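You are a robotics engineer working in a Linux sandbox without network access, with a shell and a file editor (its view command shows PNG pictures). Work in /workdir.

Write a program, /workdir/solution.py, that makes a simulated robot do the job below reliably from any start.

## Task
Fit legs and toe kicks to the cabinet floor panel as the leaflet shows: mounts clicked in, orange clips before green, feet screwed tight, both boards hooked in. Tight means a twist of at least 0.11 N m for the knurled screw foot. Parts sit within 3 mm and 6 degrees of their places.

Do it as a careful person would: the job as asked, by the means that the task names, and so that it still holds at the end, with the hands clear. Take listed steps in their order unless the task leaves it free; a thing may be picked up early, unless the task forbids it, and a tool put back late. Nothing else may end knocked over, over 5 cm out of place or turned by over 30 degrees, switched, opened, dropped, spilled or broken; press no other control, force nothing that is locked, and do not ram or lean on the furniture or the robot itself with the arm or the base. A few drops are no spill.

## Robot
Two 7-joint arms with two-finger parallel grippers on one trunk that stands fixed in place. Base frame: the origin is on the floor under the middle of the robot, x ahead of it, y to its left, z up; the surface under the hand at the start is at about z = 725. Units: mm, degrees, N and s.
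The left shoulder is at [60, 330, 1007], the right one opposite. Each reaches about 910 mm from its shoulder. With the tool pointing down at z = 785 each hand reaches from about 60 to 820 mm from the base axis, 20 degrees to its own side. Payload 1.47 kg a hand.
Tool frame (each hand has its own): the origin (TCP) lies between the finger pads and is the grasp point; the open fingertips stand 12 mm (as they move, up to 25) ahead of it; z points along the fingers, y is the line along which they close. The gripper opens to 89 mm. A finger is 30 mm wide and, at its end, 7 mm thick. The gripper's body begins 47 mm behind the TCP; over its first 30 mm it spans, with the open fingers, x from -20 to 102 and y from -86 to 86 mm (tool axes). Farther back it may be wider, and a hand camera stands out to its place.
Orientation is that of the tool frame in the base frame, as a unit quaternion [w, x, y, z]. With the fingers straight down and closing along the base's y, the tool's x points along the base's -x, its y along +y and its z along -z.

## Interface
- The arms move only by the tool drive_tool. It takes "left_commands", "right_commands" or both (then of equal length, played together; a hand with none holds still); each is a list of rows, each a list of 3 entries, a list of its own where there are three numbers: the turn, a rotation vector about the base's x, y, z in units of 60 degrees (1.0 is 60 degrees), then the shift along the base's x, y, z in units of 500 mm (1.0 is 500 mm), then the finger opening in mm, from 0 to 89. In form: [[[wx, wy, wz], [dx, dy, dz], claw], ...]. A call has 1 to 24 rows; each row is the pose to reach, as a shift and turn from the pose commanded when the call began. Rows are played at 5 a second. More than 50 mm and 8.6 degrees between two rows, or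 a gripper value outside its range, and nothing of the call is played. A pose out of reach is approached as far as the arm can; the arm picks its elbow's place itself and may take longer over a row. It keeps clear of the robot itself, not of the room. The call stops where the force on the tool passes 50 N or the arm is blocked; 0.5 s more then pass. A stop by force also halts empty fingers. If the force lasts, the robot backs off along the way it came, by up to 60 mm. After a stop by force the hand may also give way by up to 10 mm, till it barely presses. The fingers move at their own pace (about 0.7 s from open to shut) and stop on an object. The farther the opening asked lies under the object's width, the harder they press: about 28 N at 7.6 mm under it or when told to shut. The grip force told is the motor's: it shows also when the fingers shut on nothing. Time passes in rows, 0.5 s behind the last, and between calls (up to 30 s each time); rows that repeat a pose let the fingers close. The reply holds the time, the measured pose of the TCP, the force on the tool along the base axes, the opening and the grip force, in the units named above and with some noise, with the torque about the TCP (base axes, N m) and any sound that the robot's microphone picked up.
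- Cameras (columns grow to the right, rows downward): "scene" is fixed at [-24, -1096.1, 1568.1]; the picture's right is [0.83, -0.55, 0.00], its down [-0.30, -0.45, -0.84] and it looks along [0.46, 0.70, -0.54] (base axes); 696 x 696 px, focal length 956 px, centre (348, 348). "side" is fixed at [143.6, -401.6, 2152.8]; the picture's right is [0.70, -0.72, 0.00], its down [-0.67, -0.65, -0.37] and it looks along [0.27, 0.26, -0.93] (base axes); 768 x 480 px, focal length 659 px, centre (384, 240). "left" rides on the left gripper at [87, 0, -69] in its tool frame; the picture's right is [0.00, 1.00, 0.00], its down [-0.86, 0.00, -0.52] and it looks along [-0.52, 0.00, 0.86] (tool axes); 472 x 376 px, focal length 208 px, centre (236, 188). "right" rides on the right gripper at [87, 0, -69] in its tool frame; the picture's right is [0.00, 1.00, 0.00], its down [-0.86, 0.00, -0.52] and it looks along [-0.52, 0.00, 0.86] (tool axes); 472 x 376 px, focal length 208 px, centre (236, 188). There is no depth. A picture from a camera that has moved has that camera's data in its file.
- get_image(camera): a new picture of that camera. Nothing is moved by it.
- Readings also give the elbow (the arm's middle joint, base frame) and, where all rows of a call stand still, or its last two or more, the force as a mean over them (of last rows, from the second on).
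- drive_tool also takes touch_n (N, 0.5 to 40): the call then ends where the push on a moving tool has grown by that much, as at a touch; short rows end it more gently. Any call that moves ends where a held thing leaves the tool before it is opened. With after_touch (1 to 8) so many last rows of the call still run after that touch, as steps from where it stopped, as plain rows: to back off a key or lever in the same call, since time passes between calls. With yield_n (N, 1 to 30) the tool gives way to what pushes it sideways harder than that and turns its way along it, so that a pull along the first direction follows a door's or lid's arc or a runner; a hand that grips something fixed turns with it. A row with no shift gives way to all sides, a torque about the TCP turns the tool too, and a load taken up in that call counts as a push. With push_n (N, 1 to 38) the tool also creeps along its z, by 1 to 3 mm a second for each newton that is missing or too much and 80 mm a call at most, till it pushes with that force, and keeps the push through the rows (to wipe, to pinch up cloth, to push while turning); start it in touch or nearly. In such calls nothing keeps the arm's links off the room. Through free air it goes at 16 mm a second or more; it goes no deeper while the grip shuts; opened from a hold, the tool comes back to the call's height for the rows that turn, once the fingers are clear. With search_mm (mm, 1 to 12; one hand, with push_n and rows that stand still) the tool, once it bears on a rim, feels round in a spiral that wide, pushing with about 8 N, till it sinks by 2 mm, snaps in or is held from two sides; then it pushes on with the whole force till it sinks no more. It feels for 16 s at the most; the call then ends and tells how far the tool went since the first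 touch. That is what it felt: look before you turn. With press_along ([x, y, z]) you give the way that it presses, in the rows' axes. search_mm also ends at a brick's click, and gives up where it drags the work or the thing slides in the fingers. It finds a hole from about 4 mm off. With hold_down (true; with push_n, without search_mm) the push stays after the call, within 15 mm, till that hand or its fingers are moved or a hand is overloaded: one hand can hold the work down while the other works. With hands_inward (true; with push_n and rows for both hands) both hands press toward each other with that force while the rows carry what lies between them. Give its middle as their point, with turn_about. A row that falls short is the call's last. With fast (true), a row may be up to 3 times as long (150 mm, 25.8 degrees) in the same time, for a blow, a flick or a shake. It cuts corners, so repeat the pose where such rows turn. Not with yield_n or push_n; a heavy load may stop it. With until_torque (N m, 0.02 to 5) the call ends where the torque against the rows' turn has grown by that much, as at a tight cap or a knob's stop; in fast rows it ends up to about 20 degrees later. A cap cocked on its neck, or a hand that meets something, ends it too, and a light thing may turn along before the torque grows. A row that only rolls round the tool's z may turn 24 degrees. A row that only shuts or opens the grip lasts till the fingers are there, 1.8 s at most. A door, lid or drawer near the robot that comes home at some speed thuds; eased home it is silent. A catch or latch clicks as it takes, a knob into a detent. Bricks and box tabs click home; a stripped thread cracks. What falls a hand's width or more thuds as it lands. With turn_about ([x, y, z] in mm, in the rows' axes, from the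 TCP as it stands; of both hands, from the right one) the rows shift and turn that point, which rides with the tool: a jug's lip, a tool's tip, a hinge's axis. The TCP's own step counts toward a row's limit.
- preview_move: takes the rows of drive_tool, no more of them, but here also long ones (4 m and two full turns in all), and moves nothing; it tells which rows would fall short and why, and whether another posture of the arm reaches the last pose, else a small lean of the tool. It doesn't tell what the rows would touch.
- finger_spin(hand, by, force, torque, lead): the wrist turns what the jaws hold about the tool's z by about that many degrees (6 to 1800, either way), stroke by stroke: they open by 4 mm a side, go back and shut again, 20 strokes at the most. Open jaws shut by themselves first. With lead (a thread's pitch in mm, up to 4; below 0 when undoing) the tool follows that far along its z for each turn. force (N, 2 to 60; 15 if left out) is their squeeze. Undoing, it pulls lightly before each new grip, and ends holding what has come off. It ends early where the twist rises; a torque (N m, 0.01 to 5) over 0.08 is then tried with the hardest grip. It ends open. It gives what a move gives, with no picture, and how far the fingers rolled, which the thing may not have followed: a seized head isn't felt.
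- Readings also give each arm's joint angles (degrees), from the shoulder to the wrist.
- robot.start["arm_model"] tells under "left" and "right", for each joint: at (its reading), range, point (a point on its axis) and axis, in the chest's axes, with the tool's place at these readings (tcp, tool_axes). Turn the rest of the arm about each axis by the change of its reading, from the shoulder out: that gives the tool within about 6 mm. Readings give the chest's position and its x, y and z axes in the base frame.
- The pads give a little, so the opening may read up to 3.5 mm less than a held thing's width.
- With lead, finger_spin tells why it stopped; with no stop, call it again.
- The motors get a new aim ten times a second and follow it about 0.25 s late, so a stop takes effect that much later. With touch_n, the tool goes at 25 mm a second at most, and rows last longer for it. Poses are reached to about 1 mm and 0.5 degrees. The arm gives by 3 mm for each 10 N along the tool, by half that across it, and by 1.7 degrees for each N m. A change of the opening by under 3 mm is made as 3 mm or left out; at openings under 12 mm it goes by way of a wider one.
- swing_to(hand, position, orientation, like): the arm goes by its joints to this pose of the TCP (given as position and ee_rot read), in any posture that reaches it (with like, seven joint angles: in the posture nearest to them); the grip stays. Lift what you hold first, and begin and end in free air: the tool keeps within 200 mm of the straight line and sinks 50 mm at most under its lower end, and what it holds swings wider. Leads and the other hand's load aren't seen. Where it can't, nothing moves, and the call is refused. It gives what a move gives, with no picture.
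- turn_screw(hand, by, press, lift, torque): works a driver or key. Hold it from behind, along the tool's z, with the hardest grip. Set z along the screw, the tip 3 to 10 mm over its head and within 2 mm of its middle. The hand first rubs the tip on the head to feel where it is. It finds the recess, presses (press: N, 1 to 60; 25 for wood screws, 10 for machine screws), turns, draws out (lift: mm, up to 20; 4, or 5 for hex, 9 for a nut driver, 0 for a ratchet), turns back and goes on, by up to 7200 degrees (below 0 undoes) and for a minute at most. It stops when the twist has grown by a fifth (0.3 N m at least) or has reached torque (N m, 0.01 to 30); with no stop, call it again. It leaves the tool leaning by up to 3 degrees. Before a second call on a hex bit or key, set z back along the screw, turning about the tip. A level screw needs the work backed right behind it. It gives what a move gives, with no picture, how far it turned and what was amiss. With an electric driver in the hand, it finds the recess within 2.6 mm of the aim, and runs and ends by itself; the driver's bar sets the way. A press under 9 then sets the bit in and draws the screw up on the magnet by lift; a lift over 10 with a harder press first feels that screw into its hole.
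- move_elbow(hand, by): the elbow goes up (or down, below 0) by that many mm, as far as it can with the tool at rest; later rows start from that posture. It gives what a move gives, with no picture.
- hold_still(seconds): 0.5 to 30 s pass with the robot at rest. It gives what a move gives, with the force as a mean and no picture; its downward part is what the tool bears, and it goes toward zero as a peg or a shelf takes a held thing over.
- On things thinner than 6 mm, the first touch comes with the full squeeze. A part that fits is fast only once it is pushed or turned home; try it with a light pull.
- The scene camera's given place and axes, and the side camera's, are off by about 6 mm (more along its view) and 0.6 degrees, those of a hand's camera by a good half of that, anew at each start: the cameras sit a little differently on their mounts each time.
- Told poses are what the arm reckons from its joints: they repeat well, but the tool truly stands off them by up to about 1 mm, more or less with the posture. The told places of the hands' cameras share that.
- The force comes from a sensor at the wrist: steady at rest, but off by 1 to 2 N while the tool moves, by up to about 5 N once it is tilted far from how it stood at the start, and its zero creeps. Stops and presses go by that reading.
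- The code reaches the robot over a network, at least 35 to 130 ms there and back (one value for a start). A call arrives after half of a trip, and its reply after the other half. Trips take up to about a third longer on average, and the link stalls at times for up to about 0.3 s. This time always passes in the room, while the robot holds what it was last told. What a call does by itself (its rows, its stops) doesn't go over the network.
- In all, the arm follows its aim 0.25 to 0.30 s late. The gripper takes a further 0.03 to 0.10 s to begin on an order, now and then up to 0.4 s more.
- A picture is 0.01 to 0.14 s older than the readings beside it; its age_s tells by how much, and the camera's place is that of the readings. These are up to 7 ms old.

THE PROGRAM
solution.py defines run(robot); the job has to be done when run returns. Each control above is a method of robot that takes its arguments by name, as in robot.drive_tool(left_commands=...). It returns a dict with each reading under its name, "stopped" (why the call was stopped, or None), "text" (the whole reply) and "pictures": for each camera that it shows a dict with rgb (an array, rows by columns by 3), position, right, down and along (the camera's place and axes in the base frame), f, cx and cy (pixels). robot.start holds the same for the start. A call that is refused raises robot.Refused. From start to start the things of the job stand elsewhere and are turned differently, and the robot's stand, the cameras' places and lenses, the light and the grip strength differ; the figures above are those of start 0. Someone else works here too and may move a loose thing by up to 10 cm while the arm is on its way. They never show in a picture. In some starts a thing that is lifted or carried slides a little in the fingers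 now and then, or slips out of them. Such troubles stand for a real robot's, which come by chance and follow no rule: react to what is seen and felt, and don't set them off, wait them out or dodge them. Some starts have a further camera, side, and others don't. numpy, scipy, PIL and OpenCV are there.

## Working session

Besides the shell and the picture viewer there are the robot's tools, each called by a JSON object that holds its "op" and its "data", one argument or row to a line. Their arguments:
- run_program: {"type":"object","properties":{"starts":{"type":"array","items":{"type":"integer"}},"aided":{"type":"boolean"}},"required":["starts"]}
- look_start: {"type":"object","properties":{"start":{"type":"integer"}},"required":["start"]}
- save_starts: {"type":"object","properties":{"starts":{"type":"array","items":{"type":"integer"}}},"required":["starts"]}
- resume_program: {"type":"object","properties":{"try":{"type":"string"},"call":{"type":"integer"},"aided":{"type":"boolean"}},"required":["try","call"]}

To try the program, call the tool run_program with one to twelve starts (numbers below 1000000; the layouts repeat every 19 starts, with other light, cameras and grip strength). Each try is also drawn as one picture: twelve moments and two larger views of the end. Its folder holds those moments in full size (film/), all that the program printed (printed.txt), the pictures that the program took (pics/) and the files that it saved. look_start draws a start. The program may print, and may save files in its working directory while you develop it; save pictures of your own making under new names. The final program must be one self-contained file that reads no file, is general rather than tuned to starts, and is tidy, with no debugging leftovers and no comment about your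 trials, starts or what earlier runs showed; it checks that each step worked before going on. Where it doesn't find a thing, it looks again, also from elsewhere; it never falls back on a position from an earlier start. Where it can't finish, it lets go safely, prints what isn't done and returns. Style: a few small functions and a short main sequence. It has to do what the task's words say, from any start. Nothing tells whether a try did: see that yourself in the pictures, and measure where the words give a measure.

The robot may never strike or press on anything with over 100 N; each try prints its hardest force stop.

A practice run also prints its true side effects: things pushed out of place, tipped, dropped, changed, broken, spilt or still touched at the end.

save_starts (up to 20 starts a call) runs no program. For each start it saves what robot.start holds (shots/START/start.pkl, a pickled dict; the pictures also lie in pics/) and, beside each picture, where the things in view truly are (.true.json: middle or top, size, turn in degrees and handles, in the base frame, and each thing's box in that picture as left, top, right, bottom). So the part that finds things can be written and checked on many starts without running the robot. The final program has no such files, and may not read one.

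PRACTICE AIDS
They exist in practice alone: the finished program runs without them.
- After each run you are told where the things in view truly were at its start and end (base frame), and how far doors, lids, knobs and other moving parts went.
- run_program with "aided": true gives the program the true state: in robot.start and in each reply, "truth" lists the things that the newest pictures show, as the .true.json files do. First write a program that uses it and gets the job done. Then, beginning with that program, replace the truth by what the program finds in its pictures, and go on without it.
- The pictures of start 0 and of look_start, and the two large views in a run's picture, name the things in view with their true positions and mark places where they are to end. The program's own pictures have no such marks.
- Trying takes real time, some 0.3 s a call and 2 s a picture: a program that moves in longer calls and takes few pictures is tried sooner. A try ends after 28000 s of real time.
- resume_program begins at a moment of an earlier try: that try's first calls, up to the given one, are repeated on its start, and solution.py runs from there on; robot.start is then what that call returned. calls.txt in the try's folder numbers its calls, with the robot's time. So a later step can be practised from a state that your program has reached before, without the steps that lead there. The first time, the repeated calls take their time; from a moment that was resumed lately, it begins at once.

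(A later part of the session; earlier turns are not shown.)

```bash
cd /workdir && ls && wc -l src/*.py && cat build.py && cat src/a_geometry.py src/b_shapes.py
```

```text
build.py
cal0.pkl
cal1.pkl
cals.pkl
dev.py
e1.py
e2.py
e3.py
e4.py
e5.py
e6.py
e7.py
fitx.py
lay.py
m1.py
m2.py
m3.py
m4.py
m5.py
mk.sh
mot.py
p1.py
p2.py
pics
runs
s1.py
shots
solution.py
src
start0
t1.py
t2.py
t3.py
t4.py
t5.py
t6.py
t7.py
t8.py
t9.py
tools.py
x1.py
  130 src/a_geometry.py
  110 src/b_shapes.py
   89 src/c_view.py
   97 src/d_find.py
  119 src/e_hand.py
  120 src/f_bench.py
  176 src/g_plan.py
   76 src/z_debug.py
  917 total
import glob,sys,re
# build.py [extra.py | final]
arg=sys.argv[1] if len(sys.argv)>1 else None
parts=[open(f).read() for f in sorted(glob.glob('/workdir/src/*.py')) if not(arg=='final' and 'debug' in f)]
s=''.join(parts)
if arg=='final': s=''.join(l for l in s.splitlines(True) if not l.rstrip().endswith('#dbg'))
else:
    if arg: s+='\n\n'+open(arg).read()
    s+='\n\nmain = run\n\n\ndef run(robot):\n    debug_run(robot, main)\n'
compile(s,'solution.py','exec')
open('/workdir/solution.py','w').write(s);print(len(s.splitlines()),'lines')
"""Fits mounts, legs, clips, feet and toe kicks to the cabinet floor panel. Units: mm, degrees, N."""
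import itertools
from dataclasses import dataclass
from functools import cache

import cv2
import numpy as np
from numpy.linalg import inv, norm
from scipy.spatial.transform import Rotation

TABLE = 725
WRIST = 247  # from the TCP back to the wrist's bend
OPEN = 88


class Mishap(Exception):
    """A step went wrong, or something is not where it was seen."""


# ---------------------------------------------------------------- poses (4 x 4 matrices)

def rigid(shift=(0, 0, 0), turn=(0, 0, 0)):
    pose = np.eye(4)
    pose[:3, :3], pose[:3, 3] = cv2.Rodrigues(np.radians(np.array(turn, float)))[0], shift
    return pose


def at(x=0, y=0, z=0, yaw=0):
    return rigid((x, y, z), (0, 0, yaw))


def tool(yaw, tilt):
    """A hand that points down, with its camera toward yaw and its fingers swung that way by tilt."""
    return at(yaw=yaw) @ rigid(turn=(0, -tilt, 0)) @ np.diag([1, -1, -1, 1])


def raised(pose, height):
    return at(z=height) @ pose


def apply(pose, points):
    return points @ pose[:3, :3].T + pose[:3, 3]


def turn_of(pose):
    return Rotation.from_matrix(pose[:3, :3]).as_rotvec(degrees=True)


def heading(vector):
    return np.degrees(np.arctan2(vector[1], vector[0]))


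def apart(a, b):
    return norm(a[:2, 3] - b[:2, 3])


def part_way(start, goal, share):
    """The pose that lies that share of the way from start to goal."""
    step = inv(start) @ goal
    return start @ rigid(share * step[:3, 3], share * turn_of(step))


# ---------------------------------------------------------------- shapes

def box(x, y, z):
    """A solid row: middle, half size, 0. Each argument is a width about zero or a (low, high) pair."""
    low, high = np.array([(-s / 2, s / 2) if np.isscalar(s) else sorted(s) for s in (x, y, z)]).T
    return [[*(low + high) / 2, *(high - low) / 2, 0]]


def drum(radius, z, x=0, y=0):
    """A solid row like that of box(), for an upright cylinder."""
    return [[x, y, np.mean(z), radius, radius, (z[1] - z[0]) / 2, 1]]


def ring(outer, inner, z):
    return [row for s in (-.5, .5) for row in
            box((s * inner, s * outer), outer, z) + box(inner, (s * inner, s * outer), z)]


class Shape:
    """Boxes and drums in one piece, with points (and tangents) along its edges. It looks the same every period degrees."""

    def __init__(self, solids, spacing=3., period=360):
        self.solids, self.period = np.array(solids, float), period
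        self.middles, self.halves, self.round = self.solids[:, :3], self.solids[:, 3:6], self.solids[:, 6] > 0
        self.low, self.high = (self.middles - self.halves).min(0), (self.middles + self.halves).max(0)
        self.edges = np.vstack([self.solid_edges(row, spacing) for row in self.solids])

    def solid_edges(self, row, spacing):
        middle, half, rows = row[:3], row[3:6], []
        if row[6]:
            a = np.linspace(0, 2 * np.pi, int(2 * np.pi * half[0] / spacing) + 4, endpoint=False)
            out, tangent = np.c_[np.cos(a), np.sin(a), 0 * a], np.c_[-np.sin(a), np.cos(a), 0 * a]
            rows = [np.c_[middle + out * half[0] + [0, 0, s * half[2]], tangent, out] for s in (-1, 1)]
        else:
            for axis, s, t in itertools.product(range(3), (-1, 1), (-1, 1)):
                tangent, u, v = np.roll(np.eye(3), -axis, 0)
                count = int(round(2 * half[axis] / spacing))
                steps = ((np.arange(count) + .5) / max(count, 1) * 2 - 1)[:, None]
                rows.append(np.c_[middle + (s * u + t * v + steps * tangent) * half, np.tile([*tangent, *u], (count, 1))])
        rows = np.vstack(rows)
        u, v = rows[:, 6:] * .1, np.cross(rows[:, 3:6], rows[:, 6:]) * .1
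        filled = sum(self.contains(rows[:, :3] + s * u + t * v) for s in (-1, 1) for t in (-1, 1))
        return rows[filled == 1, :6]

    @cache
    def skin(self, spacing):
        """Points all over the faces."""
        points = []
        for middle, half, is_drum in zip(self.middles, self.halves, self.round):
            grid = np.stack(np.meshgrid(*[np.linspace(-1, 1, int(2 * h / spacing) + 2) for h in half]), -1).reshape(-1, 3)
            grid = grid[np.abs(grid).max(1) == 1]
            if is_drum:
                grid[:, :2] /= np.maximum(norm(grid[:, :2], axis=1), 1)[:, None]
            points.append(middle + half * grid)
        return np.vstack(points)

    def contains(self, points):
        d = np.abs(points[:, None] - self.middles) / self.halves
        return ((d.max(2) < 1) & ~(self.round & (np.hypot(d[..., 0], d[..., 1]) > 1))).any(1)

    def hides(self, eye, points):
        """Which points lie behind this body for the eye; both in the body's frame."""
        start, ray = (eye - self.middles) / (self.halves - .2), (points - eye)[:, None] / (self.halves - .2) + 1e-9
        near, far = -start / ray - 1 / np.abs(ray), -start / ray + 1 / np.abs(ray)
        a, b = (ray[..., :2] ** 2).sum(2), (ray * start)[..., :2].sum(2)
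        root = np.sqrt(np.maximum(b * b - a * ((start[:, :2] ** 2).sum(1) - 1), 0))
        near[:, self.round, 0], far[:, self.round, 0] = ((-b - root) / a)[:, self.round], ((root - b) / a)[:, self.round]
        return (np.maximum(near.max(2), 0) < np.minimum(far.min(2), 1)).any(1)


def panel_solids():
    solids = box(260, 300, (0, 12))
    for y in ((-150, -115.3), (-64.7, 64.7), (115.3, 150)):
        solids += box(260, y, (12, 18))
    for x, y in itertools.product(((-130, -95.3), (-44.7, 44.7), (95.3, 130)), ((-115.3, -64.7), (64.7, 115.3))):
        solids += box(x, y, (12, 18))
    return solids + box((-96.7, -73), 89.6, (18, 18.2))


def board_solids(length, pins):
    return box(length, 12, (0, 100)) + [row for x in pins for row in
                                        box((x - 9, x + 9), (6, 22), (58, 72)) + drum(3, (27.5, 58), x, 16)]


def finger_reach(opening):
    """How far the fingertips stand ahead of the TCP."""
    return -29.9 + np.sqrt(55 ** 2 - (opening / 2 - 9) ** 2)


@cache
def gripper(opening):
    tip, gap = finger_reach(opening), opening / 2
    solids = box(44, 100, (-77, -47)) + box(80, 124, (-150, -70))
    for s in (-1, 1):
        for width, thickness, z in (30, 8, (tip - 18, tip)), (30, 14, (tip - 38, tip - 18)), \
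                                   (32, 28, (tip - 52, tip - 36)), (36, 42, (-100, tip - 50)):
            solids += box(width, (s * gap, s * (gap + thickness)), z)
    return Shape(solids, 1000)


@cache
def hand_skin(opening):
    """Points all over the gripper, its camera and the wrist."""
    rest = (box((78, 118), 36, (-100, -55)) + box((40, 100), 30, (-130, -90)) + box((-62, -35), 44, (-118, -72))
            + drum(52, (-290, -150)))
    return np.r_[gripper(opening).skin(10), Shape(rest, 1000).skin(14)]


CLIP = Shape(ring(40, 30.6, (0, 14)) + box((20, 32.35), 24.4, (0, 14)) + box((39.65, 44.6), 24.4, (0, 14))
             + box((32.35, 39.65), (5.2, 12.2), (0, 14)) + box((32.35, 39.65), (-12.2, -5.2), (0, 14)), 2.5)
KINDS = {  # shape and colour
    'long board': (Shape(board_solids(296, (-90, 90)), 5), 'white'),
    'short board': (Shape(board_solids(243, (-76.5, 63.5)), 5), 'white'),
    'leg': (Shape(box(30, 30, (0, 75)) + drum(8, (75, 95)), period=90), 'white'),
    'mount': (Shape(box(50, 50, (0, 6)) + box(40, 40, (6, 8)) + ring(40, 30.8, (8, 30)), period=90), 'black'),
    'foot': (Shape(drum(14.2, (0, 23.5)) + drum(23.5, (23.5, 37)), period=0), 'black'),
    'orange clip': (CLIP, 'orange'),
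    'green clip': (CLIP, 'green'),
    'panel': (Shape(panel_solids(), 8), 'wood'),
    'stand': (Shape(box(80, (6.5, 27.5), (0, 20)) + box(80, (-27.5, -6.5), (0, 20)), 4, period=180), 'wood'),
    'leaflet': (Shape(box((0, .5), 428, (0, 320)), 20), 'white'),
    'next bay': (Shape(box(600, (0, 150), (0, 75)), 1000), None),
}


@dataclass(eq=False)
class Body:
    """A thing and where it is. The kind of a gripper is its opening."""
    kind: object
    pose: np.ndarray

    @property
    def shape(self):
        return KINDS[self.kind][0] if self.kind in KINDS else gripper(self.kind)

    @property
    def middle(self):
        return apply(self.pose, (self.shape.low + self.shape.high) / 2)

    @property
    def edges(self):
        return np.c_[apply(self.pose, self.shape.edges[:, :3]), self.shape.edges[:, 3:] @ self.pose[:3, :3].T]

    def skin(self, spacing):
        return apply(self.pose, self.shape.skin(spacing))

    def hides(self, eye, points):
        rays, back = points - eye, inv(self.pose)
        near = norm(np.cross(rays, self.middle - eye), axis=1) < norm(rays, axis=1) * norm(self.shape.high - self.shape.low) / 2
        if near.any():
            near[near] = self.shape.hides(apply(back, eye), apply(back, points[near]))
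        return near


def without(bodies, *some):
    return [body for body in bodies if body not in some]


# ---------------------------------------------------------------- the leaflet's steps

@dataclass(eq=False)
class Slot:
    """Where a part goes on the panel, and the heights over that seat at which it meets the rims that take it."""
    kind: str
    seat: np.ndarray
    rims: tuple
    host: str


CORNERS = [(70, 90), (70, -90), (-70, 90), (-70, -90)]
SLOTS = [*(Slot('mount', at(x, y, 12), (6,), 'panel') for x, y in CORNERS),
         *(Slot('leg', at(x, y, 20), (22,), 'mount') for x, y in CORNERS),
         *(Slot('orange clip', at(-70, y, 42, 180), (53,), 'leg') for y in (90, -90)),
         Slot('green clip', at(70, -90, 42, -90), (53,), 'leg'), Slot('green clip', at(-70, -90, 56, -90), (39,), 'leg'),
         *(Slot('foot', at(x, y, 107), (8,), 'leg') for x, y in CORNERS),
         Slot('long board', at(-122, 0, 18, -90), (10.5,), 'orange clip'),
         Slot('short board', at(6.5, -142, 18), (24.5, 10.5), 'green clip')]
THREAD, PITCH, TIGHT = 12, 2, .15  # of a foot: its way down, its way for each turn, and the twist aimed at (N m)
```

```bash
cd /workdir && cat src/c_view.py src/d_find.py
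```

```text
# ---------------------------------------------------------------- seeing

class View:
    """A picture, the pose of its camera, and the bodies known to stand in it."""

    def __init__(self, picture, screens):
        self.light = (picture['rgb'].astype('f4') / 255) ** 2.2 + .002
        self.grey = np.full(3, np.median(self.light[..., 1]))
        self.focal, self.centre = picture['f'], np.array([picture['cx'], picture['cy']]) - .5
        self.camera, self.screens = at(*picture['position']), screens
        self.camera[:3, :3] = Rotation.from_matrix(np.transpose([picture[k] for k in ('right', 'down', 'along')])).as_matrix()

    def pixels(self, points):
        """Of points in the camera's frame."""
        return self.focal * points[..., :2] / np.maximum(points[..., 2:], 1) + self.centre

    def sample(self, pixels):
        return np.maximum(cv2.remap(self.light, pixels.astype('f4'), None, cv2.INTER_CUBIC, borderMode=cv2.BORDER_REPLICATE), .002)

    def light_at(self, points):
        return self.sample(self.pixels(apply(inv(self.camera), points)))

    def shows(self, colour, light):
        red, green, blue = np.moveaxis(np.log(light / self.grey), -1, 0)
        plain = np.maximum(np.abs(red - blue), np.abs(red - green))
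        return {'black': (plain < .4) & (green < -.3), 'white': (plain < .25) & (green > 0),
                'orange': (red - green > .6) & (red - blue > 1.3), 'green': (green - red > .3) & (green - blue > .2),
                'wood': (red - blue > .2) & (green > .3)}[colour]

    def sees(self, points, bodies=()):
        pixels = self.pixels(apply(inv(self.camera), points))
        seen = (np.abs(pixels - self.centre) < self.centre - 3).all(1)
        for body in [*self.screens, *bodies]:
            seen[seen] = ~body.hides(self.camera[:3, 3], points[seen])
        return seen

    def profiles(self, edges, relative, radius):
        """For edges at a pose in the camera's frame: their pixels, their normals, and the contrast across them."""
        pixels = self.pixels(apply(relative, edges[:, :3]))
        along = self.pixels(apply(relative, edges[:, :3] + .1 * edges[:, 3:])) - pixels
        along /= norm(along, axis=1)[:, None] + 1e-9
        normals, steps = along[:, ::-1] * [1, -1], np.arange(-radius - 1, radius + 1.1, .5)
        light = sum(self.sample((pixels + k * along)[:, None] + steps[:, None] * normals[:, None]) for k in (-1, 0, 1)) / 3
        return pixels, normals, 100 * norm(light[:, 2:] - light[:, :-2], axis=2) / light.mean((1, 2))[:, None] ** .7

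    def match(self, edges, relative, radius):
        """The picture's nearest strong edge across each model edge: normal, offset along it, and whether one is there."""
        pixels, normals, contrast = self.profiles(edges, relative, radius)
        steps = np.arange(-radius, radius + .1, .5)
        left, middle, right = contrast[:, :-2], contrast[:, 1:-1], contrast[:, 2:]
        peaks = middle * (middle >= left) * (middle > right) * np.exp(-(steps / radius) ** 2)
        best = np.arange(len(edges)), peaks.argmax(1)
        shift = steps[best[1]] + (left - right)[best] / np.minimum(4 * (left + right - 2 * middle)[best], -1e-6)
        return normals, (pixels * normals).sum(1) + shift, peaks[best] > 6


def adjust(sightings, relative, spread, radii):
    """The parameters x, near zero within their spread, that lay each (view, edges) at relative(x, view) on its picture."""
    spread = np.array(spread, float)
    free, x = np.diag(spread)[spread > 0], np.zeros(len(spread))
    for radius in radii:
        matches = [view.match(edges, relative(x, view), radius) for view, edges in sightings]

        def misses(x):
            return np.concatenate([((view.pixels(apply(relative(x, view), edges[:, :3])) * normals).sum(1) - offsets)[found]
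                                   for (view, edges), (normals, offsets, found) in zip(sightings, matches)])
        miss, step = misses(x), np.zeros(len(free))
        slopes = np.transpose([(misses(x + 1e-4 * axis) - miss) / 1e-4 for axis in free])
        for _ in range(5):
            weighted = slopes.T / (1 + ((miss + slopes @ step) / max(.3, radius / 4)) ** 2)
            step = -np.linalg.solve(weighted @ slopes + np.eye(len(free)), weighted @ miss + x[spread > 0] / spread[spread > 0])
        x = x + step @ free
    return x


def plan_view(views, bodies, colour, grid):
    """What the views agree on over a level grid of points: the direction of edges (doubled angle), and that colour."""
    total, count, coarse = 0, .5, grid[::4, ::4]
    for view in views:
        seen = view.sees(coarse.reshape(-1, 3), bodies).reshape(coarse.shape[:2]).astype('f4')
        seen = cv2.resize(cv2.erode(seen, np.ones((2, 2))), grid.shape[1::-1])[..., None]
        light = view.light_at(grid)
        gx, gy = (cv2.Sobel(light ** .3, -1, k, 1 - k, scale=5) for k in (1, 0))
        xx, yy, xy = (cv2.transform(product, np.ones((1, 3))) for product in (gx * gx, gy * gy, gx * gy))
        total = total + seen * np.dstack([(xx - yy) / (xx + yy + 1), 2 * xy / (xx + yy + 1), view.shows(colour, light)])
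        count = count + seen
    return cv2.GaussianBlur(total / count, (0, 0), .7)


# ---------------------------------------------------------------- finding things

def rim(body):
    """The edges by which a body is known from above."""
    edges = body.edges
    if body.kind == 'leaflet':
        return edges[body.shape.edges[:, 0] < .1]
    return edges[(edges[:, 2] - edges[:, 2].min() > .7 * np.ptp(edges[:, 2])) & (np.abs(edges[:, 5]) < .5)]


def face(body):
    """Points of a body that show its colour from above."""
    if body.kind == 'leaflet':
        return apply(body.pose, body.shape.edges[:, :3] * [0, .98, 1])
    points = body.skin(3)
    points = points[points[:, 2] > np.percentile(points[:, 2], 97) - 1]
    return points[::1 + len(points) // 300]


def sightings(edges, views, bodies):
    found = [(view, edges[view.sees(edges[:, :3], bodies)]) for view in views]
    return [(view, seen) for view, seen in found if len(seen) > 8]


def offset(edges, views, bodies, frame, spread, radii):
    """The shift and turn that lays these edges on the pictures; spread is the doubt about them in that frame."""
    def moved(x):
        return frame @ rigid(x[:3], x[3:]) @ inv(frame)
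    seen = sightings(edges, views, bodies)
    return moved(adjust(seen, lambda x, view: inv(view.camera) @ moved(x), spread, radii)) if seen else np.eye(4)


def refined(body, views, bodies, radii=(4, 3, 2, 2)):
    """A copy of a resting body, moved to where the pictures show it."""
    spread = 5, 5, 2 * ('board' in body.kind and len(views) > 1), 0, 0, 5
    return Body(body.kind, offset(rim(body), views, [*bodies, body], at(*body.middle), spread, radii) @ body.pose)


def support(body, views, bodies):
    """How well the pictures bear out a body's rim, along and across, and its colour: 0 to 1, or nan if too little shows."""
    edges, points, hits, along, tints = rim(body), face(body), [], [], []
    for view, seen in sightings(edges, views, [*bodies, body]):
        normals, places, found = view.match(seen, inv(view.camera), 2)
        hits += list(found & (np.abs((view.pixels(apply(inv(view.camera), seen[:, :3])) * normals).sum(1) - places) < .9))
        along += list(np.abs(seen[:, 3:] @ edges[0, 3:]) > .7)
        tints += list(view.shows(KINDS[body.kind][1], view.light_at(points[None]))[0, view.sees(points, bodies)])
    hits, along = np.array(hits, bool), np.array(along, bool)
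    body.dbg = np.round([len(hits) / len(edges), *(sum(hits[way]) / (3 + sum(way)) for way in (along, ~along)), sum(tints) / (1 + len(tints))], 2)  #dbg
    if len(hits) < .3 * len(edges) or min(sum(along), sum(~along)) < 6:
        return np.nan
    return min(*(sum(hits[way]) / (3 + sum(way)) for way in (along, ~along)), 2 * sum(tints) / (1 + len(tints)))


def candidates(model, views, bodies, centre, reach, count, yaws=None):
    """Copies of a body that rests over the origin, moved to where its rim and colour suit the pictures best."""
    edges, tinted = rim(model), face(model)
    points = np.r_[edges[:, :3], tinted]
    radius, (heights, level) = norm(points[:, :2], axis=1).max(), np.unique(points[:, 2].round(), return_inverse=True)
    pitch = 2 if radius < 100 else 4
    pad = int(radius / pitch) + 2
    xs, ys = np.meshgrid(*[centre[k] + pitch * np.arange(-(reach[k] // pitch) - pad, reach[k] // pitch + pad + 1.) for k in (0, 1)])
    tall = [body for body in bodies if 'board' in body.kind]
    field = np.dstack([plan_view(views, tall, KINDS[model.kind][1], np.dstack([xs, ys, 0 * xs + z])) for z in heights])
    best, turn = -1, 0
    for yaw in np.arange(*(yaws or (0, model.shape.period + .1)), np.degrees(1.5 * pitch / radius)):
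        column, row = (apply(at(yaw=yaw), points)[:, :2] / pitch + pad).round().astype(int).T
        tx, ty, tz = apply(at(yaw=yaw), edges[:, 3:]).T
        template = np.zeros((2 * pad + 1, 2 * pad + 1, len(heights), 3), 'f4')
        np.add.at(template, (row, column, level), np.r_[np.c_[ty * ty - tx * tx, -2 * tx * ty, 0 * tz] / len(edges),
                                                        np.tile([0, 0, .4 / len(tinted)], (len(tinted), 1))])
        score = cv2.matchTemplate(field, template.reshape(*template.shape[:2], -1), cv2.TM_CCORR)
        best, turn = np.maximum(best, score), np.where(score > best, yaw, turn)
    for body in bodies:
        cells = ((body.skin(2)[:, 1::-1] - [ys[pad, 0], xs[0, pad]]) / pitch).round().astype(int)
        best[tuple(cells[((cells >= 0) & (cells < best.shape)).all(1)].T)] = -1
    for _ in range(count):
        row, column = np.unravel_index(best.argmax(), best.shape)
        cv2.circle(best, (int(column), int(row)), 20 // pitch, -1, -1)
        for flip in {0, 180 * (model.shape.period == 360 and not yaws)}:
            yield Body(model.kind, at(xs[0, column + pad], ys[row + pad, 0], 0, turn[row, column] + flip) @ model.pose)


def overlap(a, b):
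    return b.shape.contains(apply(inv(b.pose), np.r_[a.skin(8), [a.middle]])).any() or norm(a.middle - b.middle) < 25


def find(model, count, views, bodies, centre, reach, yaws=None, least=.45):
    """Up to count bodies like the model, within reach (x, y) of that centre and clear of the known bodies."""
    trials = [refined(body, views, bodies) for body in candidates(model, views, bodies, centre, reach, count + 4, yaws)]
    found, scores = [], np.nan_to_num([support(body, views, bodies) for body in trials])
    log('find', model.kind, [(round(scores[i], 2), *trials[i].pose[:2, 3].round()) for i in np.argsort(-scores)[:count + 2]])  #dbg
    for index in np.argsort(-scores):
        if scores[index] > least and not any(overlap(trials[index], other) for other in [*bodies, *found]):
            found.append(trials[index])
    return found[:count]
```

```bash
cd /workdir && cat src/e_hand.py src/f_bench.py
```

```text
# ---------------------------------------------------------------- one arm

class Hand:
    """An arm with its gripper and camera. Rows count from the pose last commanded, which is kept as aim."""

    def __init__(self, robot, side):
        self.robot, self.side, self.reply = robot, side, robot.start
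        self.shoulder = np.add(robot.start['chest position'], robot.start['arm_model'][side]['point'][1])
        self.aim, self.opening, self.parked = self.pose, OPEN, False
        self.held = None  # a body in the tool's frame
        self.camera_error, self.cast = np.eye(4), np.ones(3)

    def read(self, name):
        return np.array(self.reply[f'{self.side}_{name}'])

    @property
    def pose(self):
        pose = at(*self.read('position'))
        pose[:3, :3] = Rotation.from_quat(np.roll(self.read('ee_rot'), -1)).as_matrix()
        return pose

    @property
    def skin(self):
        return np.r_[hand_skin(int(self.read('opening'))), self.held.skin(10)] if self.held else hand_skin(self.opening)

    def bearing(self, pose):
        """The direction from the shoulder to the wrist, and how far the hand is twisted from it."""
        direction = heading(apply(pose, np.array([0, 0, -WRIST])) - self.shoulder)
        return direction, (heading(pose[:3, 1]) - direction + 270) % 360 - 180

    def stretch(self, pose):
        """The distance that upper arm and forearm have to span."""
        x, y, z = (self.shoulder - pose[:3, 3]) @ pose[:3, :3]
        return np.hypot(z + WRIST, np.hypot(x, y) - 76)

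    def reaches(self, pose, limit=630):
        return 260 < self.stretch(pose) < limit and abs(self.bearing(pose)[1]) < 135

    def between(self, start, goal, step=45, bow=0):
        """Poses up to goal. The wrist goes straight, or bows toward the robot, and never twists through its stop."""
        spin = sum(self.bearing(goal)) - sum(self.bearing(start))
        first, last = start @ at(z=-WRIST), goal @ at(z=-WRIST) @ rigid()
        last[:3, :3] = at(yaw=-spin)[:3, :3] @ last[:3, :3]

        def pose(share):
            wrist = part_way(first, last, share)
            wrist[:3, :3] = at(yaw=share * spin)[:3, :3] @ wrist[:3, :3]
            return at(x=-bow * np.sin(np.pi * share)) @ wrist @ at(z=WRIST)
        steps = [inv(pose(share)) @ pose(share + .1) for share in np.arange(0, .95, .1)]
        count = int(10 * max(max(norm(s[:3, 3]) / step, norm(turn_of(s)) / 8) for s in steps)) + 1
        return [pose((k + 1) / count) for k in range(count)]

    def rows(self, poses):
        rows, turn = [], np.zeros(3)
        for pose in poses:
            short = turn_of(pose @ inv(self.aim))
            turn = min(short, short * (1 - 360 / max(norm(short), 1)), key=lambda t: norm(t - turn) + (norm(short) < 1) * norm(t))
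            rows.append([list(turn / 60), list((pose - self.aim)[:3, 3] / 500), float(self.opening)])
        return {f'{self.side}_commands': rows}

    def can_follow(self, poses):
        return 'would fall short' not in self.robot.preview_move(**self.rows(poses))['text']

    def drive(self, poses, **options):
        """Plays the poses. Tells whether they ran to their end."""
        self.parked = False
        for first in range(0, len(poses), 24):
            self.reply = self.robot.drive_tool(**self.rows(poses[first:first + 24]), **options)
            self.aim = self.pose if self.reply['stopped'] or 'push_n' in options else poses[first:first + 24][-1]
            log_call(self, len(poses), options)  #dbg
            if self.reply['stopped']:
                return False
        return True

    def move(self, poses):
        """Plays poses that lie in free air."""
        arrived, miss = self.drive(poses), inv(self.aim) @ self.pose
        off = max(norm(miss[:3, 3]), 1.5 * norm(turn_of(miss)))
        self.aim = part_way(self.aim, self.pose, .35 if off < 1.5 else 1)
        if not arrived or off > 15:
            raise Mishap(f'the {self.side} hand was held up')

    def glide(self, goal, step=45):
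        self.move(self.between(self.aim, goal, step))

    def lower(self, goal, force):
        """Goes slowly toward goal till it touches something. Tells how far above goal it ended."""
        self.drive(self.between(self.aim, goal, 5), touch_n=force)
        return self.pose[2, 3] - goal[2, 3]

    def grip(self, opening):
        self.opening = opening
        self.drive([self.aim])
        return float(self.read('opening'))

    def rest(self):
        self.reply = self.robot.hold_still(seconds=.5)

    def park(self):
        if not self.parked:
            turn = np.roll(Rotation.from_matrix(tool(0, 15)[:3, :3]).as_quat(), 1)
            self.reply = self.robot.swing_to(hand=self.side, position=[450., 1.4 * self.shoulder[1], TABLE + 275.],
                                             orientation=list(turn), like=[0, 0, 0, 115, 0, 60, 0])
            self.aim, self.parked = self.pose, True

    def look(self):
        self.rest()
        screens = [Body(int(self.read('opening')), self.pose)]
        view = View(self.robot.get_image(camera=self.side)['pictures'][self.side],
                    screens + ([Body(self.held.kind, self.pose @ self.held.pose)] if self.held else []))
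        view.hand = self
        return self.corrected(view, self.camera_error, self.cast)

    @staticmethod
    def corrected(view, camera_error, cast):
        view.camera, view.grey = view.camera @ camera_error, view.grey * cast
        return view


# ---------------------------------------------------------------- the bench

class Bench:
    """Both hands, and all that is known to stand on the bench."""

    def __init__(self, robot):
        self.hands = [Hand(robot, 'left'), Hand(robot, 'right')]
        self.panel, self.fixtures, self.loose = None, [], []
        self.filled = {}  # for each filled slot, its part's pose on the panel

    @property
    def work(self):
        return [self.panel, *(Body(slot.kind, self.panel.pose @ pose) for slot, pose in self.filled.items())]

    @property
    def bodies(self):
        return [*self.work, *self.fixtures, *self.loose]

    @property
    def ceiling(self):
        """The height above which only the leaflet is in the way."""
        return max(TABLE + 105, *(body.skin(50)[:, 2].max() for body in self.work)) + 22

    def use(self, hand):
        for other in without(self.hands, hand):
            other.park()

    def missing(self, kind):
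        wanted = [slot for slot in SLOTS if slot.kind == kind and slot not in self.filled]
        return len(wanted) - sum(body.kind == kind for body in [*self.loose, *(hand.held for hand in self.hands if hand.held)])


def views_from(bench, hand, stations):
    """Pictures from high stations (x, y, yaw, tilt); one that is out of reach is drawn in toward the shoulder."""
    bench.use(hand)
    views = []
    for x, y, yaw, tilt in stations:
        place = np.array([x, y, TABLE + 255.])
        poses = [at(*place + share * (hand.shoulder - place)) @ tool(yaw, tilt) for share in np.arange(0, .4, .02)]
        for pose in list(filter(hand.reaches, poses))[:1]:
            hand.glide(pose)
            views.append(hand.look())
    return views


def find_panel(bench):
    views = []
    for x, y, tilt in (520, 130, 20), (620, 260, 30), (420, 260, 10):
        for hand, sign in zip(bench.hands, (1, -1)):
            views += views_from(bench, hand, [(x, sign * y, 0, tilt)])
        for panel in find(Body('panel', at(z=TABLE)), 1, views, [], (620, 0), (220, 350), (-40, 40), least=.15):
            return panel, views
    raise Mishap('the panel was not found')


def calibrate(bench, views):
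    """Finds, from pictures of the bare panel, its place and how each hand's camera sits and tints."""
    panel, nudge = bench.panel, lambda x: rigid(x[:3], x[3:])

    def error(x, hand):
        return nudge(x[6 * bench.hands.index(hand):][:6])

    def moved(x):
        return panel.pose @ nudge(x[12:]) @ inv(panel.pose)
    x = adjust(sightings(rim(panel), views, [panel]), lambda x, view: inv(view.camera @ error(x, view.hand)) @ moved(x),
               [4, 4, 4, .4, .4, .4] * 2 + [10, 10, 0, 0, 0, 3], (8, 8, 6, 4, 3, 2, 2))
    panel.pose = moved(x) @ panel.pose
    for hand in bench.hands:
        own, points = [view for view in views if view.hand is hand], face(panel)
        light = np.vstack([view.light_at(points[None])[0, view.sees(points)] for view in own])
        hand.camera_error, hand.cast = error(x, hand), np.median(light / light[:, 1:2], 0) / [1.2, 1, .78]
        for view in own:
            hand.corrected(view, hand.camera_error, hand.cast)
    log('calibrate', x.round(2), panel.pose[:3, 3].round(1), [hand.cast.round(2) for hand in bench.hands])  #dbg


def tour(bench, stations):
    """Pictures by each hand over its own half of the bench; the stations count from the panel, for the left half."""
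    x0, y0 = bench.panel.pose[:2, 3]
    return [view for hand, sign in zip(bench.hands, (1, -1)) for view in
            views_from(bench, hand, [(x0 + x, y0 + sign * y, sign * yaw, tilt) for x, y, yaw, tilt in stations])]


TOURS = [[(-190, 400, 0, 15), (-60, 400, 0, 20), (70, 400, 0, 30), (70, 150, 0, 30), (-60, 150, 0, 20), (-190, 150, 0, 15)],
         [(-150, 480, 0, 15), (40, 480, 0, 35), (40, 290, 0, 35), (-150, 290, 0, 15), (-150, 40, 0, 15), (40, 40, 0, 35)],
         [(-120, 330, 90, 10), (30, 330, 70, 20), (30, 220, -70, 20), (-120, 220, -90, 10)]]


def find_parts(bench, views):
    centre = bench.panel.pose[:2, 3] + [50, -20]
    for kind in KINDS:
        if bench.missing(kind):
            bench.loose += find(Body(kind, at(z=TABLE)), bench.missing(kind), views, bench.bodies, centre, (290, 530))


def find_fixtures(bench, views):
    x, y = bench.panel.pose[:2, 3]
    leaflet = next(candidates(Body('leaflet', rigid((0, 0, TABLE), (0, 30, 0))), views, [], (x + 230, y), (130, 200), 1, (-20, 20)))
    stands = find(Body('stand', at(z=TABLE)), 2, views, bench.bodies, (x, y), (150, 500), least=.55)
    stands += [Body('stand', raised(body.pose, TABLE - body.pose[2, 3])) for body in bench.loose if body.pose[2, 3] > TABLE + 2]
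    return [refined(leaflet, views, bench.loose), *stands, Body('next bay', at(x, y + 505, TABLE))]


def survey(bench):
    """Finds the panel and everything round it."""
    for hand in bench.hands:
        hand.park()
    bench.panel, views = find_panel(bench)
    views += tour(bench, [(-40, 20, 50, 20), (-60, 20, -120, 0)]) + tour(bench, TOURS[0])
    save(views, 'survey')  #dbg
    calibrate(bench, views)
    find_parts(bench, views)
    bench.fixtures = find_fixtures(bench, views)
    for stations in TOURS[1:]:
        if any(map(bench.missing, KINDS)):
            views += tour(bench, stations)
            find_parts(bench, views)
    log_bench(bench)  #dbg
```

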